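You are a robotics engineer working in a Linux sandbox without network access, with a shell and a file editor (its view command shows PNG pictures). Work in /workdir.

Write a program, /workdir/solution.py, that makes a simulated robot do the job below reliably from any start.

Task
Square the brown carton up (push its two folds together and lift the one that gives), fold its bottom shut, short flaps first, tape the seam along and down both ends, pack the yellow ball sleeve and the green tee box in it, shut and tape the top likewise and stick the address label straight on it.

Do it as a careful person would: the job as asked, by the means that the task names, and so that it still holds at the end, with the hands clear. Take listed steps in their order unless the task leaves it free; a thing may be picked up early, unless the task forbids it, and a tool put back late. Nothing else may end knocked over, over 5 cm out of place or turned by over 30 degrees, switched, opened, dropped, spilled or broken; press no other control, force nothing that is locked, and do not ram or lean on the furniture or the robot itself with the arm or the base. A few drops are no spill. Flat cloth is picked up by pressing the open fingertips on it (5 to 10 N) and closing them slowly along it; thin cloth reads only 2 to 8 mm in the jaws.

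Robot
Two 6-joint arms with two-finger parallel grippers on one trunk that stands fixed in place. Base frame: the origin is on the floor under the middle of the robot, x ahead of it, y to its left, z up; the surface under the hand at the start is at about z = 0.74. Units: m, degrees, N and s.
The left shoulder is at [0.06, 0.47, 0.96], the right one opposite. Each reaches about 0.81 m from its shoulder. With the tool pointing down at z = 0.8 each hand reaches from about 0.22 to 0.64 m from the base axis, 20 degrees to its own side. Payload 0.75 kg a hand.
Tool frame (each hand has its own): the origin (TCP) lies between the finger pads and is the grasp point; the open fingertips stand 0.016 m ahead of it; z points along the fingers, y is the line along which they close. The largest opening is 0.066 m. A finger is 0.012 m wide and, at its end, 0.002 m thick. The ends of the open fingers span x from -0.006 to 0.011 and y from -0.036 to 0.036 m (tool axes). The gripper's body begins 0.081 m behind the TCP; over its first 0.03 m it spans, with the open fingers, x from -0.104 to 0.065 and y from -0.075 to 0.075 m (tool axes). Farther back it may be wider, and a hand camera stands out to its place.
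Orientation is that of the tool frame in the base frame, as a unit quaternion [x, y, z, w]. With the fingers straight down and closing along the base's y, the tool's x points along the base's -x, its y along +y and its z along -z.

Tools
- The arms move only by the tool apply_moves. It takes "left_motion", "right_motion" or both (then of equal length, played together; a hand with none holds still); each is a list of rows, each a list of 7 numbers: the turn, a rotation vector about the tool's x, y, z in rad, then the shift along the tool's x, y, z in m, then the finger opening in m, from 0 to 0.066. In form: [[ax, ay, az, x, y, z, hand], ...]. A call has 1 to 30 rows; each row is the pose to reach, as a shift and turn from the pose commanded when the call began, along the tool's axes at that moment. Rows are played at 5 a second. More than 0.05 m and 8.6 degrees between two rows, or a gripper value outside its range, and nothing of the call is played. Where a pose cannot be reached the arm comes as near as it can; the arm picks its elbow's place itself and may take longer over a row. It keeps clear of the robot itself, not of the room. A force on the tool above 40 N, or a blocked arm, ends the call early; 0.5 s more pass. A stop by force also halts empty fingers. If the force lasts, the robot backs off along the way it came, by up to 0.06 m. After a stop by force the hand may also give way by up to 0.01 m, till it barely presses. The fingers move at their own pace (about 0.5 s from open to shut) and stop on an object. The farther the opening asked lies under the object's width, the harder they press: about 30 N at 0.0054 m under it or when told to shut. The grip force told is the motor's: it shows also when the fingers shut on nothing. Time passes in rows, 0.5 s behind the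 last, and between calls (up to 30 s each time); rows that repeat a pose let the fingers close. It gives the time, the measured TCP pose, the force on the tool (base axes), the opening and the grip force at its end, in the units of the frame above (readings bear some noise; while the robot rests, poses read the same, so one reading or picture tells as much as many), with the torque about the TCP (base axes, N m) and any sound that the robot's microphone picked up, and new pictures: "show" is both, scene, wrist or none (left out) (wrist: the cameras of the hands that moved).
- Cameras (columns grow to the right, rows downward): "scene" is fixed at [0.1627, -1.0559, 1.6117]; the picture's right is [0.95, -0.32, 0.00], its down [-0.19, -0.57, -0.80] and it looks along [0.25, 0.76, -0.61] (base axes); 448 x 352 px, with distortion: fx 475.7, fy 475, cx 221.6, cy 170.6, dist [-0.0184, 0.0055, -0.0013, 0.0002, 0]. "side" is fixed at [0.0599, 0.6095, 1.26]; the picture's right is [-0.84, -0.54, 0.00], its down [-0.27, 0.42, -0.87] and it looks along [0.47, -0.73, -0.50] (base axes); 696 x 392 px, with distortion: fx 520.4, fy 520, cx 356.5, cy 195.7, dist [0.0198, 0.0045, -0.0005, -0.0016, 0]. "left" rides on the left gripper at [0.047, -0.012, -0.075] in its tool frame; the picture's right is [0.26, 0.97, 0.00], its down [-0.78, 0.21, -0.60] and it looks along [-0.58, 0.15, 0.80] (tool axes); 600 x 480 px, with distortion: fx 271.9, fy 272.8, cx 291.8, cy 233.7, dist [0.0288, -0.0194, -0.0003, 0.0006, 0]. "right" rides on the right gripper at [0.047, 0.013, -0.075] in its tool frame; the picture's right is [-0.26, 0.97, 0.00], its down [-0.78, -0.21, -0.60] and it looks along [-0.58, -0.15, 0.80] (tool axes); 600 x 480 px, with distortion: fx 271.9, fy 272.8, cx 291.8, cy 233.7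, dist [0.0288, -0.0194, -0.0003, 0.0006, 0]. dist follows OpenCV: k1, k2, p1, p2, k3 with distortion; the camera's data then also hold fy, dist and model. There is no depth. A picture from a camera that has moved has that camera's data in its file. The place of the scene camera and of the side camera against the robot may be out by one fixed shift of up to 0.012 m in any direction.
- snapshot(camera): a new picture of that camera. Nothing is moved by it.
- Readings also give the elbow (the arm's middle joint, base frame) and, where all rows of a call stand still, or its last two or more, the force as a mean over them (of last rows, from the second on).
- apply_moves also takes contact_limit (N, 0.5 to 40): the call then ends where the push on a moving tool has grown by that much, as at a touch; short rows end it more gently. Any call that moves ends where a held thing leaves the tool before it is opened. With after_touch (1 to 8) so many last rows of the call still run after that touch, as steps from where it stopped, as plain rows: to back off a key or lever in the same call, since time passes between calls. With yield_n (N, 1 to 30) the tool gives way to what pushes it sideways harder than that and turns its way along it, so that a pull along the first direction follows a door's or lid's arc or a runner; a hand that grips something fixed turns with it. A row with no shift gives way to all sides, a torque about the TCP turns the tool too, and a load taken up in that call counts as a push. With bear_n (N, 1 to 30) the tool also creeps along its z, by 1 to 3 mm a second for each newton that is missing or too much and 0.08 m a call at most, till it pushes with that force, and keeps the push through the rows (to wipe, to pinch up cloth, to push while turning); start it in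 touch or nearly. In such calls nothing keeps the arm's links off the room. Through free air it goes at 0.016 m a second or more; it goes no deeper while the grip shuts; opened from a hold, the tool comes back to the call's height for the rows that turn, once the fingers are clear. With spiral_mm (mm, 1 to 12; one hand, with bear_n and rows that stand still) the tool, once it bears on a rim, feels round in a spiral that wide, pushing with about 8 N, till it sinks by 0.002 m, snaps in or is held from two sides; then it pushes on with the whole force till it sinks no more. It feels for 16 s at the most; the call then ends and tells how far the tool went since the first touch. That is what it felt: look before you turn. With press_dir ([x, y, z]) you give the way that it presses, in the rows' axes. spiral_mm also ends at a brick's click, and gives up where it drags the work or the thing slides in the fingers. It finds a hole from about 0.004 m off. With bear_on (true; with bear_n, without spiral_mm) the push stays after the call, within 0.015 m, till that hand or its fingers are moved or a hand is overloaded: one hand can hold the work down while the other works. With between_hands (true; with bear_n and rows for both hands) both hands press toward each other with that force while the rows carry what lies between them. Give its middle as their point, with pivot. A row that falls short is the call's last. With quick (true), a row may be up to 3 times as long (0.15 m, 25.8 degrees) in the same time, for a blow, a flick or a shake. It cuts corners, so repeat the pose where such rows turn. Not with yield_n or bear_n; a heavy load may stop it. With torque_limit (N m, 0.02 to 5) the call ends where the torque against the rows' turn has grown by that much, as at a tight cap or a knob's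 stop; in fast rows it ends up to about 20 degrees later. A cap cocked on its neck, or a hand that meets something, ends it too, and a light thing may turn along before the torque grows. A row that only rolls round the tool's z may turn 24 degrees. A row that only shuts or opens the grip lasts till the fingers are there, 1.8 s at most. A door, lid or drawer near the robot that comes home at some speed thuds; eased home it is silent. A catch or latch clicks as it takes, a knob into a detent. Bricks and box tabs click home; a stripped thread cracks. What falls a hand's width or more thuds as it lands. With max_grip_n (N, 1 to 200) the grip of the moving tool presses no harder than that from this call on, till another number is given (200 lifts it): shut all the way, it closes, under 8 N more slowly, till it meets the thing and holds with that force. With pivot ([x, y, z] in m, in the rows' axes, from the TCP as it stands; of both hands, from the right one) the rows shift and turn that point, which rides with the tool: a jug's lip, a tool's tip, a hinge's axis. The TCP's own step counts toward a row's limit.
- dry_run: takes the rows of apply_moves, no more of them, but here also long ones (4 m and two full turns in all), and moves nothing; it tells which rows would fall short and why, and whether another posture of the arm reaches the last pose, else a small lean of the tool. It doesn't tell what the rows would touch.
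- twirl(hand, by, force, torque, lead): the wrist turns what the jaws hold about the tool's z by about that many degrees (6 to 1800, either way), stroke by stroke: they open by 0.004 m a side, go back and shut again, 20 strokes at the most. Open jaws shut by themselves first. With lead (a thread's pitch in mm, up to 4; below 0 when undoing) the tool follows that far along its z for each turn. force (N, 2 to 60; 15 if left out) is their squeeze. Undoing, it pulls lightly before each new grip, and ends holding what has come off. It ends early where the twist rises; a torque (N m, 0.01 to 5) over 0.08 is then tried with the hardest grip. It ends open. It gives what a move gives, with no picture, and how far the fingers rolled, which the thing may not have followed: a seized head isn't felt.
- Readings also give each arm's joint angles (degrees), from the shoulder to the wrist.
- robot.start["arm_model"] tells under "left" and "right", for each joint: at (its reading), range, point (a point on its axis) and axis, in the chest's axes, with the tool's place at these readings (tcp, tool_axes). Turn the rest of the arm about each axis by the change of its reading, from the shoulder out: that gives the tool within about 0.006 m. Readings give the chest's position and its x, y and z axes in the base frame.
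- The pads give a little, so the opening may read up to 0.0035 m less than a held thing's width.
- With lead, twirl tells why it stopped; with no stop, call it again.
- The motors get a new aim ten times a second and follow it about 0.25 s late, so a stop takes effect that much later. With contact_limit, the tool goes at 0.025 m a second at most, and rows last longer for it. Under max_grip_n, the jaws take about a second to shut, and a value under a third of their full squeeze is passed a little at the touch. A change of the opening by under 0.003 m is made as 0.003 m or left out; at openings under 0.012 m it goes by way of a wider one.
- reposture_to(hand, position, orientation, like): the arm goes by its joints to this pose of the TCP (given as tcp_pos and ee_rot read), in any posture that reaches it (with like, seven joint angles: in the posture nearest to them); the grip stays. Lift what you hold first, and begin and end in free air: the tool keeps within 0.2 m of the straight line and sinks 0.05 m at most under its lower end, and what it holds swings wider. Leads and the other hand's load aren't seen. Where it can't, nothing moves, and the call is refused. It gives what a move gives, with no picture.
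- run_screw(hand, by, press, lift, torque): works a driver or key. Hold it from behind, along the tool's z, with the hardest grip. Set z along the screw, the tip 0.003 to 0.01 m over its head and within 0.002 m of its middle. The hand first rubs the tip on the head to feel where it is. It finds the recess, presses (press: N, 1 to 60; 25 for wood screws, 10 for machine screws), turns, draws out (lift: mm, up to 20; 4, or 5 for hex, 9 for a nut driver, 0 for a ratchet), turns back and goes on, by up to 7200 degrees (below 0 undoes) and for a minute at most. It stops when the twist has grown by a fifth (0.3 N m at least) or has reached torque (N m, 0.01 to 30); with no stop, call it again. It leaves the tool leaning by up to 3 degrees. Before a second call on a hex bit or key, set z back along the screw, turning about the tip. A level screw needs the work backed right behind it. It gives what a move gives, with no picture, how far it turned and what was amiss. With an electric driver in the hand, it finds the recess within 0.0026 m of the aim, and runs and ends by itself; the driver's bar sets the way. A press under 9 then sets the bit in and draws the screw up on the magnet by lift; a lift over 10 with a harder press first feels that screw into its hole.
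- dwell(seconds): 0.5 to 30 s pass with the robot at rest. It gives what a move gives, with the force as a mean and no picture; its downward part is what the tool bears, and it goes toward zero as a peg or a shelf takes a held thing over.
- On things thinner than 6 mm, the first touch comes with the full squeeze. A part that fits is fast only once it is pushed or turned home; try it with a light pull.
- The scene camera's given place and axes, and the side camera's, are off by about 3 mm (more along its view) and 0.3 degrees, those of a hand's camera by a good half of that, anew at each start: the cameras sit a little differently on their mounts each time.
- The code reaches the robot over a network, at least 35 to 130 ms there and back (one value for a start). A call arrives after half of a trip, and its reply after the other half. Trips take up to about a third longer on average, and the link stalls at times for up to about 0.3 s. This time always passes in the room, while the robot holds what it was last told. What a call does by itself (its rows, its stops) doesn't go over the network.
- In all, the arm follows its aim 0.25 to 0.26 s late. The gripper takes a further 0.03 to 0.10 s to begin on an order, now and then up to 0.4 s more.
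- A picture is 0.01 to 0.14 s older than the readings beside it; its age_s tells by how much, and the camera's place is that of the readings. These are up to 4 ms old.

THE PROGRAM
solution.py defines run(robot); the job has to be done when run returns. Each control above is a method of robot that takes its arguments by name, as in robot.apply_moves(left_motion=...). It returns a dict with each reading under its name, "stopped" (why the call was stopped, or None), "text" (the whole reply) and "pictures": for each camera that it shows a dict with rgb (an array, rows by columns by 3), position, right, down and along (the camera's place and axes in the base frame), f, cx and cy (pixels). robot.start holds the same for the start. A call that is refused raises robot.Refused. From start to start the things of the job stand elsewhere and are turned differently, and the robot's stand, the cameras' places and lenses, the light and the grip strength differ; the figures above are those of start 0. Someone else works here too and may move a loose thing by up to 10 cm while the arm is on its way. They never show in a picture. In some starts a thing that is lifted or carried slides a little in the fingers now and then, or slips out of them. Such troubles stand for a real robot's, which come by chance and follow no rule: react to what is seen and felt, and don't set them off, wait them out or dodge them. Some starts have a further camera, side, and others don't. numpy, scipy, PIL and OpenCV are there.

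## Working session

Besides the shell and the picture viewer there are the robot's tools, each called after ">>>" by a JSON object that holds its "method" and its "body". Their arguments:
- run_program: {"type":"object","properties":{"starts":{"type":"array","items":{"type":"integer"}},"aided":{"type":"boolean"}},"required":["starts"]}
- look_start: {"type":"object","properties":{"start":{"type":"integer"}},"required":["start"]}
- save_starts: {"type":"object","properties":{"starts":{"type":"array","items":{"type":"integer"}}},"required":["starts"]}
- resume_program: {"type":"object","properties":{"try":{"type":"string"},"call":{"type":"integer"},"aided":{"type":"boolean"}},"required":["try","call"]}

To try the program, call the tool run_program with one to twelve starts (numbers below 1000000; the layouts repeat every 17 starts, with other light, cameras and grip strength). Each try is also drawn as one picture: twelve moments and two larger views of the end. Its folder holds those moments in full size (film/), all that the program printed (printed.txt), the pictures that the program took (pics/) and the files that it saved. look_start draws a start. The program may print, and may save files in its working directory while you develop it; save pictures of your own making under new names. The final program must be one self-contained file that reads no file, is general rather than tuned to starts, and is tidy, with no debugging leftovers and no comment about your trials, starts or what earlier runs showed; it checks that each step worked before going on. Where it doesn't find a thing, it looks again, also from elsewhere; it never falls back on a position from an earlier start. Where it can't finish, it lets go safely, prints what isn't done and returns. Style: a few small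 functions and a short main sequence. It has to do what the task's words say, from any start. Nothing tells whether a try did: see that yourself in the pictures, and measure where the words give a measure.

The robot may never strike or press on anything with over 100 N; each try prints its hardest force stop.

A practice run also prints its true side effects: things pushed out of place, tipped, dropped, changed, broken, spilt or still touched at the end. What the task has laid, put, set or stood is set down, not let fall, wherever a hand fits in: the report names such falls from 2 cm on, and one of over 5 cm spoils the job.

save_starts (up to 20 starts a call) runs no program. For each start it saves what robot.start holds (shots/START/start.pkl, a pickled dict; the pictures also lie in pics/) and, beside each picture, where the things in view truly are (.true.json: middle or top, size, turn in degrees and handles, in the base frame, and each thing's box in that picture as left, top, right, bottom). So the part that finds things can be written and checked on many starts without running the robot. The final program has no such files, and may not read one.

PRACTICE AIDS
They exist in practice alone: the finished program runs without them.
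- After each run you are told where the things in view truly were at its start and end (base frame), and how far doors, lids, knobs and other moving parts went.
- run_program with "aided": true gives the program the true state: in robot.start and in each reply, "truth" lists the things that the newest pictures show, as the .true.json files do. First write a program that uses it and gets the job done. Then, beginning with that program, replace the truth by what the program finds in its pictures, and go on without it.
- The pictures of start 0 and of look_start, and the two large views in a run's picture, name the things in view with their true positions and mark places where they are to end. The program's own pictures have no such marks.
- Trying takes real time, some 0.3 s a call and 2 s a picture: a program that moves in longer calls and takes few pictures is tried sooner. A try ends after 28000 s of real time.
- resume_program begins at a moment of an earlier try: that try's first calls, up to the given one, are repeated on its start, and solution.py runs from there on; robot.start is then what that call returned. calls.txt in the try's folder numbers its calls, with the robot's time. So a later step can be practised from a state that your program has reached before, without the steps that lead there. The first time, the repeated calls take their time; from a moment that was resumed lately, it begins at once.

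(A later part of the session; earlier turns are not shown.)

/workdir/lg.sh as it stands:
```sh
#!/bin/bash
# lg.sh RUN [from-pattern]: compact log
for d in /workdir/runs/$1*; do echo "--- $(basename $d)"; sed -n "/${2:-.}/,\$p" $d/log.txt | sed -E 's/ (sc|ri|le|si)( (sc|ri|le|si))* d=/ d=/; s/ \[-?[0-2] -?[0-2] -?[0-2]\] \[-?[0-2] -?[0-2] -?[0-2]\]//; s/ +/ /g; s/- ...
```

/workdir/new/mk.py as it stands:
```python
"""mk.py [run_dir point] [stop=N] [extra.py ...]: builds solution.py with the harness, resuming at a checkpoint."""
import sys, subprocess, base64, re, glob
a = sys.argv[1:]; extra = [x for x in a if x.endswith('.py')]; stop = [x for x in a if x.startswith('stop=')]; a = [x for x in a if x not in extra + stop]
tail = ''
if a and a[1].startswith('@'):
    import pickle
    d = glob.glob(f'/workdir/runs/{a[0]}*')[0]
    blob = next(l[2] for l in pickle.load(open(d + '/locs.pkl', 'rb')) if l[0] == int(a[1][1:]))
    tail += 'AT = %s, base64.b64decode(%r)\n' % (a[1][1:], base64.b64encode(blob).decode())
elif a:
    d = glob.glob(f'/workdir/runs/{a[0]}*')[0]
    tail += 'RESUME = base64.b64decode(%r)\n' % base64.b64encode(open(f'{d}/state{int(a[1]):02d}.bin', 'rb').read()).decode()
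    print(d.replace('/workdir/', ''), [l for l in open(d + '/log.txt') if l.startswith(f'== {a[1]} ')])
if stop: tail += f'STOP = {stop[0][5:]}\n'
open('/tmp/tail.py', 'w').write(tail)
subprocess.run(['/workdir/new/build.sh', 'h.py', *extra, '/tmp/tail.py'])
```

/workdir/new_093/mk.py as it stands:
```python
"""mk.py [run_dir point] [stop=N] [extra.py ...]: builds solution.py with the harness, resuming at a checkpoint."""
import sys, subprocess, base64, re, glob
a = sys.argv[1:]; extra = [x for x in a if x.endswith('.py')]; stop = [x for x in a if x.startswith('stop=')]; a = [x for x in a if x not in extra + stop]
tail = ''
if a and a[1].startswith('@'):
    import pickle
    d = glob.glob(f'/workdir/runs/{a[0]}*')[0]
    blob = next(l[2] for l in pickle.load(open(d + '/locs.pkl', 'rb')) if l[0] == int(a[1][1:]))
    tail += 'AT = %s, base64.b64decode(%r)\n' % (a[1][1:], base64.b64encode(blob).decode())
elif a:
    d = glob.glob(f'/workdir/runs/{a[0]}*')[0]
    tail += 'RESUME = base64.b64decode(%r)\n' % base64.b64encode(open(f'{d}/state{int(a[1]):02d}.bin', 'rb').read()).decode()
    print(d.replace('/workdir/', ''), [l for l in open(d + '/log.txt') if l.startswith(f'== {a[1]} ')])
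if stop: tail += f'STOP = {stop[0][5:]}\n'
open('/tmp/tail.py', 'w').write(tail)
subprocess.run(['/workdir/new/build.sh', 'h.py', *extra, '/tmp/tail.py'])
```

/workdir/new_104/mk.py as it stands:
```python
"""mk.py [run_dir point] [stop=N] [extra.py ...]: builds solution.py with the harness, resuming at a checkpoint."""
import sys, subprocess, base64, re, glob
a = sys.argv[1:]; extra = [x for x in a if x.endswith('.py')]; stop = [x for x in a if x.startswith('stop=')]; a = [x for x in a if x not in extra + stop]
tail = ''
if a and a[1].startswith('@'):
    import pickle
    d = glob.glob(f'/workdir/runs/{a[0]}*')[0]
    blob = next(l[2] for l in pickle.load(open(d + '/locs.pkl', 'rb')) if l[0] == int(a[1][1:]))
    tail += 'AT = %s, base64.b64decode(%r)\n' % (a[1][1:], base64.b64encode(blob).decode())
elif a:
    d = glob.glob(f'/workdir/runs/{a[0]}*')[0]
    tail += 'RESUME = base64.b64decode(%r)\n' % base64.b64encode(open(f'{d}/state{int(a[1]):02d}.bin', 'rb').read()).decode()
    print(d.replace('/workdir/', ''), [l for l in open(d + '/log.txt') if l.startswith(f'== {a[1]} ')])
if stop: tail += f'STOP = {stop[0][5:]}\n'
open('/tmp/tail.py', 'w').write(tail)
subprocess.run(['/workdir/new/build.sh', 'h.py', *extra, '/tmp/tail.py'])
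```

>>> {"method": "resume_program", "body": {"try": "runs/104_start61", "call": 439, "aided": true}}

```text
start 61: the program ran to its end; ended at 727 s after 92 calls; force stops 0; side effects: mail carton back bottom is still touched; mail carton front bottom is still touched; picture: runs/113_start61/film.png
truly, at the start (base frame, m): brown carton middle [0.44, -0.148, 0.742], turned -81.0 degrees; yellow ball sleeve middle [0.368, 0.134, 0.763], turned 90.0 degrees; brown carton inside top [0.396, -0.155, 0.818], turned -81.0 degrees; green tee box middle [0.479, 0.145, 0.755], turned 175.0 degrees; address label middle [0.586, 0.138, 0.815], turned -73.0 degrees; brown carton left bottom flap middle [0.352, -0.131, 0.748], turned to 0.0 degrees (shut 90.0, open 0.0); brown carton front bottom flap middle [0.353, -0.162, 0.742], turned to 0.0 degrees (shut 90.0, open 0.0); brown carton left wall middle [0.436, -0.118, 0.748], turned to 2.0 degrees (shut 90.0, open 0.0); brown carton back bottom flap middle [0.376, -0.31, 0.751], turned to 0.0 degrees (shut 90.0, open 0.0); brown carton back wall middle [0.463, -0.296, 0.751], turned to 178.0 degrees (shut 90.0, open 0.0); brown carton right bottom flap middle [0.384, -0.339, 0.744], turned to -0.0 degrees (shut 90.0, open 0.0); brown carton left top flap middle [0.52, -0.105, 0.748], turned to 0.0 degrees (shut 90.0, open 0.0); brown carton front top flap middle [0.528, -0.134, 0.742], turned to 0.0 degrees (shut 90.0, open 0.0); brown carton right wall middle [0.468, -0.326, 0.744], turned to 2.0 degrees (shut 90.0, open 0.0); label feeder middle [0.62, 0.148, 0.777], turned -73.0 degrees; brown carton back top flap middle [0.551, -0.282, 0.751], turned to 0.0 degrees (shut 90.0, open 0.0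)
truly, at the end (base frame, m): brown carton middle [0.331, -0.037, 0.866], turned -89.0 degrees; yellow ball sleeve middle [0.487, 0.398, 0.763], turned -180.0 degrees; brown carton inside top [0.408, -0.036, 0.911], turned -89.0 degrees; green tee box middle [0.547, 0.314, 0.755], turned -180.0 degrees; address label middle [0.586, 0.138, 0.815], turned -73.0 degrees; brown carton left bottom flap middle [0.408, 0.033, 0.913], turned to 89.7 degrees (shut 90.0, open 0.0); brown carton left wall middle [0.407, 0.071, 0.866], turned to 90.3 degrees (shut 90.0, open 0.0); brown carton back bottom flap middle [0.447, -0.035, 0.917], turned to 89.8 degrees (shut 90.0, open 0.0); brown carton front bottom flap middle [0.37, -0.037, 0.917], turned to 90.0 degrees (shut 90.0, open 0.0); brown carton back wall middle [0.485, -0.034, 0.866], turned to 89.7 degrees (shut 90.0, open 0.0); brown carton right bottom flap middle [0.409, -0.104, 0.91], turned to 94.6 degrees (shut 90.0, open 0.0); brown carton left top flap middle [0.407, 0.071, 0.782], turned to 0.0 degrees (shut 90.0, open 0.0); brown carton back top flap middle [0.485, -0.034, 0.778], turned to -0.2 degrees (shut 90.0, open 0.0); brown carton front top flap middle [0.333, -0.037, 0.778], turned to 2.3 degrees (shut 90.0, open 0.0); brown carton right wall middle [0.41, -0.143, 0.866], turned to 90.3 degrees (shut 90.0, open 0.0); brown carton right top flap middle [0.41, -0.143, 0.782], turned to -0.0 degrees (shut 90.0, open 0.0)
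truly, parts that move: brown carton left bottom flap turns from 90 (shut) to 0 (open) degrees: 0 at the start, 0 to 89.7 on the way, 89.7 at the end; brown carton front bottom flap turns from 90 (shut) to 0 (open) degrees: 0 at the start, 0 to 90 on the way, 90 at the end; brown carton left wall turns from 90 (shut) to 0 (open) degrees: 2 at the start, 2 to 90.4 on the way, 90.3 at the end; brown carton back bottom flap turns from 90 (shut) to 0 (open) degrees: 0 at the start, 0 to 90 on the way, 89.8 at the end; brown carton back wall turns from 90 (shut) to 0 (open) degrees: 178 at the start, 89.6 to 178 on the way, 89.7 at the end; brown carton right bottom flap turns from 90 (shut) to 0 (open) degrees: -0 at the start, -0 to 94.6 on the way, 94.6 at the end; brown carton left top flap turns from 90 (shut) to 0 (open) degrees: 0 at the start, 0 to 0 on the way, 0 at the end; brown carton front top flap turns from 90 (shut) to 0 (open) degrees: 0 at the start, 0 to 2.4 on the way, 2.3 at the end
```

```bash
cd /workdir; W=170 ./lg.sh 113_start61 | head -50
```

```text
--- 113_start61
 #445 see job/turn_over tape gun 0.99 d=3 [627 -552] -5 err [2 0 0] 0 tilt 0
 r job/turn_over cost 0.01 (15 1 0.16) [-10 37 80 -2 79 -8]
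 #448 grasp r job/turn_over w=21.6 f=33
 r job/turn_over cost 0.96 (-35 [500 -480 769]) [ -4 17 69 11 117 -154]
0 tcp [431 -460 1069] centre [373 -447 933] handle [413 -451 1019] 67 w 21.6 [-4. 0. -5.] 0
1 tcp [525 -515 1059] centre [564 -558 927] handle [544 -527 1014] 110 w 21.6 [ 7. 0. -2.] 0
2 tcp [527 -515 1013] centre [578 -560 885] handle [551 -528 970] 115 w 21.6 [1. 0. 4.] 0
3 tcp [466 -482 999] centre [528 -536 878] handle [492 -497 958] 122 w 21.6 [5. 0. 0.] 0
4 tcp [414 -451 970] centre [494 -516 864] handle [446 -470 933] 133 w 21.6 [ 3. 1. 0.] 0
5 tcp [379 -431 930] centre [474 -505 845] handle [416 -453 900] 144 w 21.6 [3. 1. 2.] 0
6 tcp [378 -431 773] centre [494 -519 769] handle [422 -457 768] 180 w 21.6 [-2. -1. 3.] 0
end tcp [349 -413 821] centre [493 -517 767] handle [421 -456 761] 176 w 44.8 [ 3. 1. -3.] 0
 #475 see job tape gun 0.34 0.34 0.31 0.88 0.31 0.27 0.19 0.34 d=164 [494 -520] -32 
### laid #475 [493 -517 767] -30.0 176 model [494 -520 764] -32 [ 0.07 0. -1. ]
== 1 put_back tape gun #476 t=654 cpu=3
 #482 see put_back/turn_over tape gun 0.86 d=6 [493 -518] -31 err [0 -1 -3] -1 tilt 176
 r put_back/turn_over cost 0.08 (-15 -1 0.16) [ 1 20 113 9 60 25]
 #485 grasp r put_back/turn_over w=21.6 f=33
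 r put_back/turn_over cost 0.97 (-35 [500 -480 769]) [ -4 17 69 11 117 -154]
0 tcp [430 -460 1068] centre [389 -418 930] handle [409 -449 1017] 110 w 21.6 [-5. 1. -5.] 0
1 tcp [525 -515 1061] centre [580 -529 924] handle [541 -526 1011] 68 w 21.6 [ 7. 0. -2.] 0
2 tcp [526 -516 1013] centre [592 -537 882] handle [546 -529 965] 62 w 21.6 [ 1. 0. 4.] 0
3 tcp [466 -482 998] centre [545 -511 876] handle [490 -498 953] 55 w 21.6 [ 5. 0. -1.] 0
4 tcp [414 -451 968] centre [511 -491 862] handle [445 -471 928] 44 w 21.6 [ 5. 0. 0.] 0
5 tcp [378 -432 929] centre [491 -480 843] handle [415 -454 895] 33 w 21.6 [2. 2. 1.] 0
6 tcp [377 -431 774] centre [513 -491 771] handle [423 -459 766] 3 w 21.6 [-3. 0. 6.] 0
 #511 see job/put_back tape gun 0.98 d=17 [513 -490] -29 
 #519 see put_back/lead tape gun 0.95 d=4 [513 -491] -30 err [1 0 0] 0 tilt 0
 r put_back/lead cost 0.08 (0 1 0) [ 0 18 112 -1 50 27]
 #522 grasp r put_back/lead w=21.6 f=33
 #531 see job/put_back tape gun 1.0 d=5 [623 -550] -3 err [0 1 0] 2 tilt 0
### back #531 [623 -551 769] -5.0 0 model [623 -550 769] -3 [0. 0. 1.]
```

```bash
cd /workdir/new; cp -r /workdir/new /workdir/new_113; python3 mock.py 3 6 9 14 | cut -c1-170; python3 mk.py
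```

```text
--- layout 3
places [410 -40] [410 30] [420 -95] 100 [490 340] 180 [550 250] 0
  r stand_up/carry cost 1.43 (22 -20 1) [  82   11  139 -116   52   69]
DONE #633 t=1099 cpu=66
--- layout 6
   why: 20 of 42 options have postures
   why: 0.34 (-0.5 30 0 0.02) body label feeder 9 front tee box 8 front label feeder -3 front furniture0 5
   why: 0.34 (0.5 -30 180 0.02) body label feeder 9 front tee box 8 front label feeder -3 front furniture0 5
  l park/pick cost 1.75 (-0.5 45 0 0.02) [  32   52   65   51   64 -103]
places [360 -40] [360 30] [360 -195] 90 [520 310] 0 [550 220] 0
DONE #634 t=1099 cpu=70
--- layout 9
places [370 -50] [370 30] [400 -95] 110 [520 310] 180 [490 400] 0
  l slide/drag cost 1.18 (0.14 -0.03 30 -45) [ 61  53  55 -12  43  22]
DONE #612 t=1063 cpu=63
--- layout 14
places [410 -40] [410 30] [400 -95] 80 [490 400] 180 [550 310] 180
  r stand_up/carry cost 1.37 (22 -20 1) [ 90  28 107 -81  70  50]
  l pack/pick cost 1.23 (1 29 180) [ 11  20 112 -15  20  23]
DONE #605 t=1048 cpu=66
```

>>> {"method": "run_program", "body": {"starts": [71,74,77,82,68,70,72,83], "aided": true}}

```text
start 71: the program ran to its end; ended at 1635 s after 1218 calls; force stops 0; side effects: none; picture: runs/114_start71/film.png
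truly, at the start (base frame, m): brown carton middle [0.513, -0.203, 0.742], turned -71.0 degrees; yellow ball sleeve middle [0.392, 0.049, 0.763], turned 103.0 degrees; brown carton inside top [0.471, -0.217, 0.818], turned -71.0 degrees; green tee box middle [0.508, 0.063, 0.755], turned 39.0 degrees; address label middle [0.613, 0.077, 0.815], turned -98.0 degrees; brown carton left bottom flap middle [0.423, -0.202, 0.748], turned to 0.0 degrees (shut 90.0, open 0.0); brown carton front bottom flap middle [0.429, -0.232, 0.742], turned to 0.0 degrees (shut 90.0, open 0.0); brown carton left wall middle [0.503, -0.174, 0.748], turned to 2.0 degrees (shut 90.0, open 0.0); brown carton back bottom flap middle [0.478, -0.373, 0.751], turned to 0.0 degrees (shut 90.0, open 0.0); brown carton right bottom flap middle [0.492, -0.401, 0.744], turned to -0.0 degrees (shut 90.0, open 0.0); brown carton left top flap middle [0.583, -0.146, 0.748], turned to 0.0 degrees (shut 90.0, open 0.0); brown carton back wall middle [0.562, -0.344, 0.751], turned to 178.0 degrees (shut 90.0, open 0.0); brown carton front top flap middle [0.597, -0.173, 0.742], turned to 0.0 degrees (shut 90.0, open 0.0); brown carton right wall middle [0.572, -0.373, 0.744], turned to 2.0 degrees (shut 90.0, open 0.0); brown carton back top flap middle [0.646, -0.315, 0.751], turned to 0.0 degrees (shut 90.0, open 0.0); label feeder middle [0.648, 0.072, 0.777], turned -98.0 degrees
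truly, at the end (base frame, m): brown carton middle [0.491, -0.04, 0.792], turned -91.0 degrees; address label middle [0.377, -0.04, 0.845], turned -179.0 degrees; brown carton right top flap middle [0.413, -0.107, 0.839], turned to 90.0 degrees (shut 90.0, open 0.0); brown carton left top flap middle [0.415, 0.03, 0.836], turned to 95.3 degrees (shut 90.0, open 0.0); brown carton back top flap middle [0.376, -0.038, 0.843], turned to 90.3 degrees (shut 90.0, open 0.0); brown carton right wall middle [0.413, -0.146, 0.792], turned to 89.9 degrees (shut 90.0, open 0.0); brown carton left wall middle [0.416, 0.068, 0.792], turned to 89.9 degrees (shut 90.0, open 0.0); brown carton front top flap middle [0.453, -0.039, 0.843], turned to 90.2 degrees (shut 90.0, open 0.0); brown carton back wall middle [0.338, -0.038, 0.792], turned to 90.1 degrees (shut 90.0, open 0.0); brown carton back bottom flap middle [0.376, -0.038, 0.742], turned to 90.0 degrees (shut 90.0, open 0.0); brown carton front bottom flap middle [0.453, -0.039, 0.742], turned to 90.0 degrees (shut 90.0, open 0.0); label feeder middle [0.648, 0.072, 0.777], turned -98.0 degrees
truly, parts that move: brown carton left bottom flap turns from 90 (shut) to 0 (open) degrees: 0 at the start, -1.8 to 101.3 on the way, 89.7 at the end; brown carton front bottom flap turns from 90 (shut) to 0 (open) degrees: 0 at the start, 0 to 90.3 on the way, 90 at the end; brown carton left wall turns from 90 (shut) to 0 (open) degrees: 2 at the start, 2 to 134.1 on the way, 89.9 at the end; brown carton back bottom flap turns from 90 (shut) to 0 (open) degrees: 0 at the start, -2.3 to 90.3 on the way, 90 at the end; brown carton right bottom flap turns from 90 (shut) to 0 (open) degrees: -0 at the start, -0 to 172 on the way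, 89.7 at the end; brown carton left top flap turns from 90 (shut) to 0 (open) degrees: 0 at the start, 0 to 172 on the way, 95.3 at the end; brown carton back wall turns from 90 (shut) to 0 (open) degrees: 178 at the start, 45.9 to 178 on the way, 90.1 at the end; brown carton front top flap turns from 90 (shut) to 0 (open) degrees: 0 at the start, -5.6 to 90.3 on the way, 90.2 at the end

start 74: the program ran to its end; ended at 1707 s after 1433 calls; force stops 0; side effects: none; picture: runs/114_start74/film.png
truly, at the start (base frame, m): yellow ball sleeve middle [0.314, 0.039, 0.763], turned -45.0 degrees; brown carton inside top [0.437, -0.196, 0.818], turned -112.0 degrees; green tee box middle [0.459, 0.028, 0.755], turned 68.0 degrees; address label middle [0.562, -0.001, 0.815], turned -99.0 degrees; brown carton back wall middle [0.422, -0.352, 0.751], turned to 178.0 degrees (shut 90.0, open 0.0); brown carton back bottom flap middle [0.339, -0.318, 0.751], turned to 0.0 degrees (shut 90.0, open 0.0); brown carton right wall middle [0.41, -0.38, 0.744], turned to 2.0 degrees (shut 90.0, open 0.0); brown carton right bottom flap middle [0.332, -0.348, 0.744], turned to -0.0 degrees (shut 90.0, open 0.0); brown carton back top flap middle [0.504, -0.385, 0.751], turned to 0.0 degrees (shut 90.0, open 0.0); brown carton right top flap middle [0.489, -0.411, 0.744], turned to -0.0 degrees (shut 90.0, open 0.0); brown carton front bottom flap middle [0.396, -0.179, 0.742], turned to 0.0 degrees (shut 90.0, open 0.0); brown carton left wall middle [0.489, -0.185, 0.748], turned to 2.0 degrees (shut 90.0, open 0.0); brown carton left bottom flap middle [0.41, -0.153, 0.748], turned to 0.0 degrees (shut 90.0, open 0.0); brown carton front top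 flap middle [0.56, -0.246, 0.742], turned to 0.0 degrees (shut 90.0, open 0.0); brown carton left top flap middle [0.568, -0.217, 0.748], turned to 0.0 degrees (shut 90.0, open 0.0); red tape gun middle [0.467, -0.665, 0.769], turned 38.0 degrees
truly, at the end (base frame, m): brown carton middle [0.464, -0.099, 0.792], turned -90.0 degrees; address label middle [0.348, -0.103, 0.845], turned -180.0 degrees; brown carton right top flap middle [0.387, -0.167, 0.839], turned to 90.0 degrees (shut 90.0, open 0.0); brown carton left top flap middle [0.387, -0.03, 0.838], turned to 91.8 degrees (shut 90.0, open 0.0); brown carton back top flap middle [0.349, -0.099, 0.843], turned to 90.3 degrees (shut 90.0, open 0.0); brown carton right wall middle [0.387, -0.206, 0.792], turned to 90.0 degrees (shut 90.0, open 0.0); brown carton left wall middle [0.387, 0.008, 0.792], turned to 90.0 degrees (shut 90.0, open 0.0); brown carton front top flap middle [0.426, -0.099, 0.843], turned to 90.3 degrees (shut 90.0, open 0.0); brown carton back wall middle [0.31, -0.098, 0.792], turned to 90.0 degrees (shut 90.0, open 0.0); brown carton back bottom flap middle [0.349, -0.099, 0.742], turned to 90.0 degrees (shut 90.0, open 0.0); brown carton front bottom flap middle [0.426, -0.099, 0.742], turned to 90.0 degrees (shut 90.0, open 0.0); label feeder middle [0.597, -0.007, 0.777], turned -99.0 degrees
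truly, parts that move: brown carton back wall turns from 90 (shut) to 0 (open) degrees: 178 at the start, 45.8 to 178 on the way, 90 at the end; brown carton back bottom flap turns from 90 (shut) to 0 (open) degrees: 0 at the start, -2.3 to 90.3 on the way, 90 at the end; brown carton right wall turns from 90 (shut) to 0 (open) degrees: 2 at the start, 2 to 134.2 on the way, 90 at the end; brown carton right bottom flap turns from 90 (shut) to 0 (open) degrees: -0 at the start, -0.1 to 172 on the way, 89.7 at the end; brown carton back top flap turns from 90 (shut) to 0 (open) degrees: 0 at the start, -1.3 to 90.3 on the way, 90.3 at the end; brown carton right top flap turns from 90 (shut) to 0 (open) degrees: -0 at the start, -0.4 to 98.6 on the way, 90 at the end; brown carton front bottom flap turns from 90 (shut) to 0 (open) degrees: 0 at the start, -1.2 to 90.3 on the way, 90 at the end; brown carton left wall turns from 90 (shut) to 0 (open) degrees: 2 at the start, 2 to 134.2 on the way, 90 at the end

start 77: the program ran to its end; ended at 1390 s after 1100 calls; force stops 0; side effects: mail balls is still touched; picture: runs/114_start77/film.png
truly, at the start (base frame, m): brown carton middle [0.431, -0.163, 0.742], turned -44.0 degrees; yellow ball sleeve middle [0.385, 0.072, 0.763], turned 43.0 degrees; brown carton inside top [0.4, -0.196, 0.818], turned -44.0 degrees; green tee box middle [0.45, 0.198, 0.755], turned -152.0 degrees; address label middle [0.536, 0.065, 0.815], turned -113.0 degrees; brown carton left bottom flap middle [0.35, -0.204, 0.748], turned to 0.0 degrees (shut 90.0, open 0.0); brown carton front bottom flap middle [0.369, -0.228, 0.742], turned to 0.0 degrees (shut 90.0, open 0.0); brown carton left wall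 middle [0.409, -0.143, 0.748], turned to 2.0 degrees (shut 90.0, open 0.0); brown carton back bottom flap middle [0.478, -0.331, 0.751], turned to 0.0 degrees (shut 90.0, open 0.0); brown carton left top flap middle [0.467, -0.081, 0.748], turned to 0.0 degrees (shut 90.0, open 0.0); label feeder middle [0.568, 0.051, 0.777], turned -113.0 degrees; brown carton back wall middle [0.539, -0.267, 0.751], turned to 178.0 degrees (shut 90.0, open 0.0); brown carton front top flap middle [0.492, -0.099, 0.742], turned to 0.0 degrees (shut 90.0, open 0.0); brown carton right bottom flap middle [0.503, -0.349, 0.744], turned to -0.0 degrees (shut 90.0, open 0.0); brown carton back top flap middle [0.6, -0.202, 0.751], turned to 0.0 degrees (shut 90.0, open 0.0); red tape gun middle [0.469, -0.508, 0.769], turned 18.0 degrees
truly, at the end (base frame, m): brown carton middle [0.295, 0.024, 0.792], turned 90.0 degrees; yellow ball sleeve middle [0.501, 0.32, 0.82], turned 180.0 degrees; brown carton inside top [0.372, 0.025, 0.748], turned 90.0 degrees; green tee box middle [0.489, 0.395, 0.755], turned 180.0 degrees; address label middle [0.536, 0.065, 0.815], turned -113.0 degrees; brown carton left top flap middle [0.373, -0.083, 0.877], turned to -0.0 degrees (shut 90.0, open 0.0); brown carton front top flap middle [0.294, 0.024, 0.881], turned to -1.4 degrees (shut 90.0, open 0.0); brown carton right top flap middle [0.372, 0.131, 0.877], turned to -0.9 degrees (shut 90.0, open 0.0); brown carton right wall middle [0.372, 0.131, 0.792], turned to 90.5 degrees (shut 90.0, open 0.0); label feeder middle [0.568, 0.051, 0.777], turned -113.0 degrees; brown carton back top flap middle [0.449, 0.024, 0.881], turned to 0.4 degrees (shut 90.0, open 0.0); brown carton left wall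 middle [0.373, -0.083, 0.792], turned to 90.5 degrees (shut 90.0, open 0.0); brown carton right bottom flap middle [0.371, 0.093, 0.746], turned to 90.0 degrees (shut 90.0, open 0.0); brown carton back wall middle [0.449, 0.024, 0.792], turned to 89.5 degrees (shut 90.0, open 0.0); brown carton back bottom flap middle [0.411, 0.023, 0.742], turned to 90.3 degrees (shut 90.0, open 0.0); brown carton left bottom flap middle [0.373, -0.045, 0.746], turned to 89.9 degrees (shut 90.0, open 0.0)
truly, parts that move: brown carton left bottom flap turns from 90 (shut) to 0 (open) degrees: 0 at the start, -8.5 to 101.3 on the way, 89.9 at the end; brown carton front bottom flap turns from 90 (shut) to 0 (open) degrees: 0 at the start, -0.3 to 90.3 on the way, 90.3 at the end; brown carton left wall turns from 90 (shut) to 0 (open) degrees: 2 at the start, 2 to 134.7 on the way, 90.5 at the end; brown carton back bottom flap turns from 90 (shut) to 0 (open) degrees: 0 at the start, -2.7 to 90.3 on the way, 90.3 at the end; brown carton left top flap turns from 90 (shut) to 0 (open) degrees: 0 at the start, 0 to 0 on the way, -0 at the end; brown carton back wall turns from 90 (shut) to 0 (open) degrees: 178 at the start, 45.3 to 178 on the way, 89.5 at the end; brown carton front top flap turns from 90 (shut) to 0 (open) degrees: 0 at the start, -2.7 to 3.8 on the way, -1.4 at the end; brown carton right bottom flap turns from 90 (shut) to 0 (open) degrees: -0 at the start, -0.1 to 172 on the way, 90 at the end

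start 82: the program ran to its end; ended at 1597 s after 1243 calls; force stops 0; side effects: none; picture: runs/114_start82/film.png
truly, at the start (base frame, m): brown carton middle [0.502, -0.132, 0.742], turned -110.0 degrees; yellow ball sleeve middle [0.363, 0.241, 0.763], turned 85.0 degrees; brown carton inside top [0.46, -0.117, 0.818], turned -110.0 degrees; green tee box middle [0.47, 0.051, 0.755], turned -20.0 degrees; address label middle [0.628, 0.082, 0.815], turned -66.0 degrees; brown carton back bottom flap middle [0.368, -0.243, 0.751], turned to 0.0 degrees (shut 90.0, open 0.0); brown carton front bottom flap middle [0.419, -0.102, 0.742], turned to 0.0 degrees (shut 90.0, open 0.0); brown carton left bottom flap middle [0.433, -0.075, 0.748], turned to 0.0 degrees (shut 90.0, open 0.0); brown carton right bottom flap middle [0.362, -0.273, 0.744], turned to -0.0 degrees (shut 90.0, open 0.0); brown carton back wall middle [0.452, -0.273, 0.751], turned to 178.0 degrees (shut 90.0, open 0.0); brown carton left wall middle [0.512, -0.104, 0.748], turned to 2.0 degrees (shut 90.0, open 0.0); brown carton right wall middle [0.442, -0.302, 0.744], turned to 2.0 degrees (shut 90.0, open 0.0); brown carton back top flap middle [0.535, -0.303, 0.751], turned to 0.0 degrees (shut 90.0, open 0.0); brown carton front top flap middle [0.586, -0.162, 0.742], turned to 0.0 degrees (shut 90.0, open 0.0); brown carton left top flap middle [0.592, -0.133, 0.748], turned to 0.0 degrees (shut 90.0, open 0.0); brown carton right top flap middle [0.522, -0.33, 0.744], turned to -0.0 degrees (shut 90.0, open 0.0)
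truly, at the end (base frame, m): brown carton middle [0.49, -0.035, 0.792], turned -88.0 degrees; address label middle [0.372, -0.04, 0.845], turned 180.0 degrees; brown carton right top flap middle [0.416, -0.106, 0.839], turned to 89.9 degrees (shut 90.0, open 0.0); brown carton left top flap middle [0.41, 0.031, 0.839], turned to 89.9 degrees (shut 90.0, open 0.0); brown carton back top flap middle [0.374, -0.039, 0.843], turned to 90.2 degrees (shut 90.0, open 0.0); brown carton right wall middle [0.417, -0.144, 0.792], turned to 90.1 degrees (shut 90.0, open 0.0); brown carton left wall middle [0.409, 0.069, 0.792], turned to 90.1 degrees (shut 90.0, open 0.0); brown carton front top flap middle [0.452, -0.036, 0.843], turned to 90.2 degrees (shut 90.0, open 0.0); brown carton back wall middle [0.336, -0.04, 0.792], turned to 89.9 degrees (shut 90.0, open 0.0); brown carton back bottom flap middle [0.374, -0.039, 0.742], turned to 90.0 degrees (shut 90.0, open 0.0); label feeder middle [0.66, 0.096, 0.777], turned -66.0 degrees; red tape gun middle [0.546, -0.486, 0.769], turned 23.0 degrees
truly, parts that move: brown carton back bottom flap turns from 90 (shut) to 0 (open) degrees: 0 at the start, -2.6 to 90.3 on the way, 90 at the end; brown carton front bottom flap turns from 90 (shut) to 0 (open) degrees: 0 at the start, 0 to 90.3 on the way, 90 at the end; brown carton left bottom flap turns from 90 (shut) to 0 (open) degrees: 0 at the start, -4.1 to 102.4 on the way, 89.7 at the end; brown carton right bottom flap turns from 90 (shut) to 0 (open) degrees: -0 at the start, -0 to 172 on the way, 89.7 at the end; brown carton back wall turns from 90 (shut) to 0 (open) degrees: 178 at the start, 45 to 178 on the way, 89.9 at the end; brown carton left wall turns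 from 90 (shut) to 0 (open) degrees: 2 at the start, 2 to 135 on the way, 90.1 at the end; brown carton right wall turns from 90 (shut) to 0 (open) degrees: 2 at the start, 2 to 135 on the way, 90.1 at the end; brown carton back top flap turns from 90 (shut) to 0 (open) degrees: 0 at the start, -4.3 to 90.3 on the way, 90.2 at the end

start 68: the program ran to its end; ended at 1573 s after 1233 calls; force stops 0; side effects: none; picture: runs/114_start68/film.png
truly, at the start (base frame, m): brown carton middle [0.458, -0.162, 0.742], turned -77.0 degrees; yellow ball sleeve middle [0.391, 0.181, 0.763], turned 102.0 degrees; brown carton inside top [0.414, -0.171, 0.818], turned -77.0 degrees; green tee box middle [0.393, 0.055, 0.755], turned 9.0 degrees; address label middle [0.525, 0.099, 0.815], turned -116.0 degrees; brown carton left bottom flap middle [0.368, -0.151, 0.748], turned to 0.0 degrees (shut 90.0, open 0.0); brown carton front bottom flap middle [0.371, -0.181, 0.742], turned to 0.0 degrees (shut 90.0, open 0.0); brown carton left wall middle [0.451, -0.132, 0.748], turned to 2.0 degrees (shut 90.0, open 0.0); brown carton back bottom flap middle [0.404, -0.327, 0.751], turned to 0.0 degrees (shut 90.0, open 0.0); brown carton left top flap middle [0.534, -0.113, 0.748], turned to 0.0 degrees (shut 90.0, open 0.0); brown carton front top flap middle [0.544, -0.142, 0.742], turned to 0.0 degrees (shut 90.0, open 0.0); brown carton back wall middle [0.491, -0.308, 0.751], turned to 178.0 degrees (shut 90.0, open 0.0); brown carton right bottom flap middle [0.415, -0.356, 0.744], turned to -0.0 degrees (shut 90.0, open 0.0); brown carton right wall middle [0.497, -0.337, 0.744], turned to 2.0 degrees (shut 90.0, open 0.0); label feeder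 middle [0.556, 0.084, 0.777], turned -116.0 degrees; brown carton back top flap middle [0.577, -0.288, 0.751], turned to 0.0 degrees (shut 90.0, open 0.0)
truly, at the end (base frame, m): brown carton middle [0.473, -0.059, 0.792], turned -90.0 degrees; address label middle [0.359, -0.061, 0.845], turned -178.0 degrees; brown carton right top flap middle [0.397, -0.129, 0.839], turned to 90.0 degrees (shut 90.0, open 0.0); brown carton left top flap middle [0.396, 0.009, 0.835], turned to 95.6 degrees (shut 90.0, open 0.0); brown carton back top flap middle [0.357, -0.06, 0.843], turned to 90.3 degrees (shut 90.0, open 0.0); brown carton right wall middle [0.397, -0.167, 0.792], turned to 90.0 degrees (shut 90.0, open 0.0); brown carton left wall middle [0.395, 0.047, 0.792], turned to 90.0 degrees (shut 90.0, open 0.0); brown carton front top flap middle [0.435, -0.06, 0.843], turned to 90.2 degrees (shut 90.0, open 0.0); brown carton back wall middle [0.319, -0.06, 0.792], turned to 90.0 degrees (shut 90.0, open 0.0); label feeder middle [0.556, 0.084, 0.777], turned -116.0 degrees; red tape gun middle [0.524, -0.493, 0.769], turned 0.0 degrees
truly, parts that move: brown carton left bottom flap turns from 90 (shut) to 0 (open) degrees: 0 at the start, -6.4 to 101.5 on the way, 89.7 at the end; brown carton front bottom flap turns from 90 (shut) to 0 (open) degrees: 0 at the start, -1.4 to 90.3 on the way, 90 at the end; brown carton left wall turns from 90 (shut) to 0 (open) degrees: 2 at the start, 2 to 133.6 on the way, 90 at the end; brown carton back bottom flap turns from 90 (shut) to 0 (open) degrees: 0 at the start, -2.8 to 90.3 on the way, 90 at the end; brown carton left top flap turns from 90 (shut) to 0 (open) degrees: 0 at the start, -0.1 to 172 on the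 way, 95.6 at the end; brown carton front top flap turns from 90 (shut) to 0 (open) degrees: 0 at the start, -5.2 to 90.3 on the way, 90.2 at the end; brown carton back wall turns from 90 (shut) to 0 (open) degrees: 178 at the start, 46.4 to 178 on the way, 90 at the end; brown carton right bottom flap turns from 90 (shut) to 0 (open) degrees: -0 at the start, -0 to 172 on the way, 89.7 at the end

start 70: the program ran to its end; ended at 1433 s after 1140 calls; force stops 0; side effects: none; picture: runs/114_start70/film.png
truly, at the start (base frame, m): brown carton middle [0.462, -0.1, 0.742], turned -105.0 degrees; yellow ball sleeve middle [0.345, 0.113, 0.763], turned 105.0 degrees; brown carton inside top [0.419, -0.088, 0.818], turned -105.0 degrees; green tee box middle [0.463, 0.095, 0.755], turned 88.0 degrees; address label middle [0.522, 0.264, 0.815], turned -89.0 degrees; brown carton back bottom flap middle [0.337, -0.221, 0.751], turned to 0.0 degrees (shut 90.0, open 0.0); brown carton right bottom flap middle [0.333, -0.251, 0.744], turned to -0.0 degrees (shut 90.0, open 0.0); brown carton front bottom flap middle [0.376, -0.077, 0.742], turned to 0.0 degrees (shut 90.0, open 0.0); brown carton back wall middle [0.423, -0.245, 0.751], turned to 178.0 degrees (shut 90.0, open 0.0); brown carton left bottom flap middle [0.388, -0.049, 0.748], turned to 0.0 degrees (shut 90.0, open 0.0); brown carton right wall middle [0.415, -0.274, 0.744], turned to 2.0 degrees (shut 90.0, open 0.0); brown carton left wall middle [0.47, -0.071, 0.748], turned to 2.0 degrees (shut 90.0, open 0.0); brown carton back top flap middle [0.508, -0.268, 0.751], turned to 0.0 degrees (shut 90.0, open 0.0); brown carton right top flap middle [0.496, -0.296, 0.744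], turned to -0.0 degrees (shut 90.0, open 0.0); brown carton front top flap middle [0.548, -0.124, 0.742], turned to 0.0 degrees (shut 90.0, open 0.0); brown carton left top flap middle [0.552, -0.093, 0.748], turned to 0.0 degrees (shut 90.0, open 0.0)
truly, at the end (base frame, m): brown carton middle [0.493, -0.058, 0.792], turned -91.0 degrees; address label middle [0.376, -0.057, 0.845], turned -180.0 degrees; brown carton right top flap middle [0.415, -0.126, 0.839], turned to 90.0 degrees (shut 90.0, open 0.0); brown carton left top flap middle [0.416, 0.011, 0.837], turned to 93.6 degrees (shut 90.0, open 0.0); brown carton back top flap middle [0.377, -0.057, 0.843], turned to 90.3 degrees (shut 90.0, open 0.0); brown carton right wall middle [0.415, -0.164, 0.792], turned to 90.0 degrees (shut 90.0, open 0.0); brown carton left wall middle [0.417, 0.049, 0.792], turned to 90.0 degrees (shut 90.0, open 0.0); brown carton front top flap middle [0.454, -0.058, 0.843], turned to 90.3 degrees (shut 90.0, open 0.0); brown carton back wall middle [0.339, -0.057, 0.792], turned to 90.0 degrees (shut 90.0, open 0.0); brown carton back bottom flap middle [0.377, -0.057, 0.742], turned to 90.0 degrees (shut 90.0, open 0.0); label feeder middle [0.558, 0.264, 0.777], turned -89.0 degrees; red tape gun middle [0.491, -0.522, 0.769], turned 6.0 degrees
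truly, parts that move: brown carton back bottom flap turns from 90 (shut) to 0 (open) degrees: 0 at the start, -2.7 to 90.3 on the way, 90 at the end; brown carton right bottom flap turns from 90 (shut) to 0 (open) degrees: -0 at the start, -0 to 172 on the way, 89.7 at the end; brown carton front bottom flap turns from 90 (shut) to 0 (open) degrees: 0 at the start, 0 to 90.3 on the way, 90 at the end; brown carton back wall turns from 90 (shut) to 0 (open) degrees: 178 at the start, 45.1 to 178 on the way, 90 at the end; brown carton left bottom flap turns from 90 (shut) to 0 (open) degrees: 0 at the start, -4.4 to 98 on the way, 89.7 at the end; brown carton right wall turns from 90 (shut) to 0 (open) degrees: 2 at the start, 2 to 134.9 on the way, 90 at the end; brown carton left wall turns from 90 (shut) to 0 (open) degrees: 2 at the start, 2 to 134.9 on the way, 90 at the end; brown carton back top flap turns from 90 (shut) to 0 (open) degrees: 0 at the start, -2.2 to 90.3 on the way, 90.3 at the end

start 72: the program ran to its end; ended at 1106 s after 855 calls; force stops 4, the hardest at 40 N; side effects: none; picture: runs/114_start72/film.png
truly, at the start (base frame, m): brown carton middle [0.461, -0.156, 0.742], turned -123.0 degrees; yellow ball sleeve middle [0.33, 0.104, 0.763], turned 106.0 degrees; brown carton inside top [0.424, -0.131, 0.818], turned -123.0 degrees; green tee box middle [0.466, 0.112, 0.755], turned 16.0 degrees; address label middle [0.589, 0.095, 0.815], turned -63.0 degrees; brown carton back bottom flap middle [0.305, -0.233, 0.751], turned to 0.0 degrees (shut 90.0, open 0.0); brown carton back wall middle [0.379, -0.281, 0.751], turned to 178.0 degrees (shut 90.0, open 0.0); brown carton front bottom flap middle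 [0.386, -0.107, 0.742], turned to 0.0 degrees (shut 90.0, open 0.0); brown carton left bottom flap middle [0.406, -0.084, 0.748], turned to 0.0 degrees (shut 90.0, open 0.0); brown carton right bottom flap middle [0.291, -0.26, 0.744], turned to -0.0 degrees (shut 90.0, open 0.0); brown carton left wall middle [0.477, -0.131, 0.748], turned to 2.0 degrees (shut 90.0, open 0.0); brown carton right wall middle [0.362, -0.307, 0.744], turned to 2.0 degrees (shut 90.0, open 0.0); brown carton back top flap middle [0.453, -0.33, 0.751], turned to 0.0 degrees (shut 90.0, open 0.0); brown carton front top flap middle [0.535, -0.204, 0.742], turned to 0.0 degrees (shut 90.0, open 0.0); brown carton left top flap middle [0.548, -0.177, 0.748], turned to 0.0 degrees (shut 90.0, open 0.0); brown carton right top flap middle [0.434, -0.353, 0.744], turned to -0.0 degrees (shut 90.0, open 0.0)
truly, at the end (base frame, m): brown carton middle [0.416, -0.201, 0.849], turned 159.0 degrees; yellow ball sleeve middle [0.482, 0.398, 0.763], turned 180.0 degrees; brown carton inside top [0.328, -0.215, 0.845], turned 159.0 degrees; green tee box middle [0.541, 0.311, 0.755], turned -1.0 degrees; address label middle [0.589, 0.095, 0.815], turned -63.0 degrees; brown carton right wall middle [0.339, -0.171, 0.955], turned to 87.0 degrees (shut 90.0, open 0.0); brown carton right top flap middle [0.37, -0.092, 0.954], turned to 1.4 degrees (shut 90.0, open 0.0); brown carton right bottom flap middle [0.316, -0.23, 0.921], turned to 65.1 degrees (shut 90.0, open 0.0); brown carton back wall middle [0.273, -0.145, 0.848], turned to 93.0 degrees (shut 90.0, open 0.0); brown carton back bottom flap middle [0.24, -0.228, 0.848], turned to -0.5 degrees (shut 90.0, open 0.0); brown carton back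 top flap middle [0.306, -0.063, 0.848], turned to 1.0 degrees (shut 90.0, open 0.0); brown carton front bottom flap middle [0.383, -0.284, 0.849], turned to -0.3 degrees (shut 90.0, open 0.0); brown carton front top flap middle [0.448, -0.119, 0.849], turned to 0.1 degrees (shut 90.0, open 0.0); brown carton left bottom flap middle [0.325, -0.237, 0.775], turned to 59.9 degrees (shut 90.0, open 0.0)
truly, parts that move: brown carton back bottom flap turns from 90 (shut) to 0 (open) degrees: 0 at the start, -2.9 to 13.5 on the way, -0.5 at the end; brown carton back wall turns from 90 (shut) to 0 (open) degrees: 178 at the start, 46.1 to 178 on the way, 93 at the end; brown carton front bottom flap turns from 90 (shut) to 0 (open) degrees: 0 at the start, -2.6 to 0.6 on the way, -0.3 at the end; brown carton left bottom flap turns from 90 (shut) to 0 (open) degrees: 0 at the start, -3.4 to 103.5 on the way, 59.9 at the end; brown carton right bottom flap turns from 90 (shut) to 0 (open) degrees: -0 at the start, -0.1 to 124.7 on the way, 65.1 at the end; brown carton left wall turns from 90 (shut) to 0 (open) degrees: 2 at the start, 2 to 133.9 on the way, 87 at the end; brown carton right wall turns from 90 (shut) to 0 (open) degrees: 2 at the start, 2 to 133.9 on the way, 87 at the end; brown carton back top flap turns from 90 (shut) to 0 (open) degrees: 0 at the start, -1.3 to 5.1 on the way, 1 at the end

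start 83: the program ran to its end; ended at 495 s after 397 calls; force stops 0; side effects: none; picture: runs/114_start83/film.png
truly, at the start (base frame, m): brown carton middle [0.524, -0.236, 0.742], turned -68.0 degrees; yellow ball sleeve middle [0.484, 0.138, 0.763], turned -47.0 degrees; brown carton inside top [0.483, -0.253, 0.818], turned -68.0 degrees; green tee box middle [0.446, -0.011, 0.755], turned 65.0 degrees; address label middle [0.628, 0.06, 0.815], turned -93.0 degrees; brown carton left bottom flap middle [0.434, -0.24, 0.748], turned to 0.0 degrees (shut 90.0, open 0.0); brown carton front bottom flap middle [0.442, -0.27, 0.742], turned to 0.0 degrees (shut 90.0, open 0.0); brown carton left wall middle [0.512, -0.208, 0.748], turned to 2.0 degrees (shut 90.0, open 0.0); brown carton left top flap middle [0.591, -0.176, 0.748], turned to 0.0 degrees (shut 90.0, open 0.0); brown carton back bottom flap middle [0.499, -0.408, 0.751], turned to 0.0 degrees (shut 90.0, open 0.0); brown carton front top flap middle [0.606, -0.202, 0.742], turned to 0.0 degrees (shut 90.0, open 0.0); brown carton back wall middle [0.581, -0.374, 0.751], turned to 178.0 degrees (shut 90.0, open 0.0); brown carton right bottom flap middle [0.514, -0.435, 0.744], turned to -0.0 degrees (shut 90.0, open 0.0); label feeder middle [0.664, 0.058, 0.777], turned -93.0 degrees; brown carton right wall middle [0.593, -0.402, 0.744], turned to 2.0 degrees (shut 90.0, open 0.0); brown carton back top flap middle [0.663, -0.341, 0.751], turned to 0.0 degrees (shut 90.0, open 0.0)
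truly, at the end (base frame, m): brown carton middle [0.376, -0.026, 0.866], turned -90.0 degrees; yellow ball sleeve middle [0.6, 0.308, 0.763], turned 0.0 degrees; brown carton inside top [0.452, -0.026, 0.911], turned -90.0 degrees; green tee box middle [0.57, 0.222, 0.755], turned 180.0 degrees; address label middle [0.628, 0.06, 0.815], turned -93.0 degrees; brown carton left bottom flap middle [0.451, 0.064, 0.951], turned to 0.0 degrees (shut 90.0, open 0.0); brown carton right bottom flap middle [0.451, -0.149, 0.951], turned to -0.2 degrees (shut 90.0, open 0.0); brown carton front bottom flap middle [0.376, -0.026, 0.955], turned to 0.3 degrees (shut 90.0, open 0.0); brown carton back bottom flap middle [0.526, -0.058, 0.955], turned to -0.7 degrees (shut 90.0, open 0.0); brown carton left wall middle [0.451, 0.064, 0.866], turned to 77.4 degrees (shut 90.0, open 0.0); brown carton right wall middle [0.451, -0.149, 0.866], turned to 77.4 degrees (shut 90.0, open 0.0); brown carton back wall middle [0.526, -0.058, 0.866], turned to 102.6 degrees (shut 90.0, open 0.0); brown carton left top flap middle [0.451, 0.064, 0.782], turned to -0.0 degrees (shut 90.0, open 0.0); brown carton right top flap middle [0.451, -0.149, 0.782], turned to -0.0 degrees (shut 90.0, open 0.0); brown carton front top flap middle [0.377, -0.026, 0.778], turned to 1.4 degrees (shut 90.0, open 0.0); brown carton back top flap middle [0.526, -0.058, 0.778], turned to 0.1 degrees (shut 90.0, open 0.0)
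truly, parts that move: brown carton left bottom flap turns from 90 (shut) to 0 (open) degrees: 0 at the start, 0 to 0 on the way, 0 at the end; brown carton front bottom flap turns from 90 (shut) to 0 (open) degrees: 0 at the start, 0 to 0.3 on the way, 0.3 at the end; brown carton left wall turns from 90 (shut) to 0 (open) degrees: 2 at the start, 2 to 134.5 on the way, 77.4 at the end; brown carton left top flap turns from 90 (shut) to 0 (open) degrees: 0 at the start, 0 to 0 on the way, -0 at the end; brown carton back bottom flap turns from 90 (shut) to 0 (open) degrees: 0 at the start, -1.7 to 0 on the way, -0.7 at the end; brown carton front top flap turns from 90 (shut) to 0 (open) degrees: 0 at the start, 0 to 1.4 on the way, 1.4 at the end; brown carton back wall turns from 90 (shut) to 0 (open) degrees: 178 at the start, 45.5 to 178 on the way, 102.6 at the end; brown carton right bottom flap turns from 90 (shut) to 0 (open) degrees: -0 at the start, -0.3 to -0 on the way, -0.2 at the end
```

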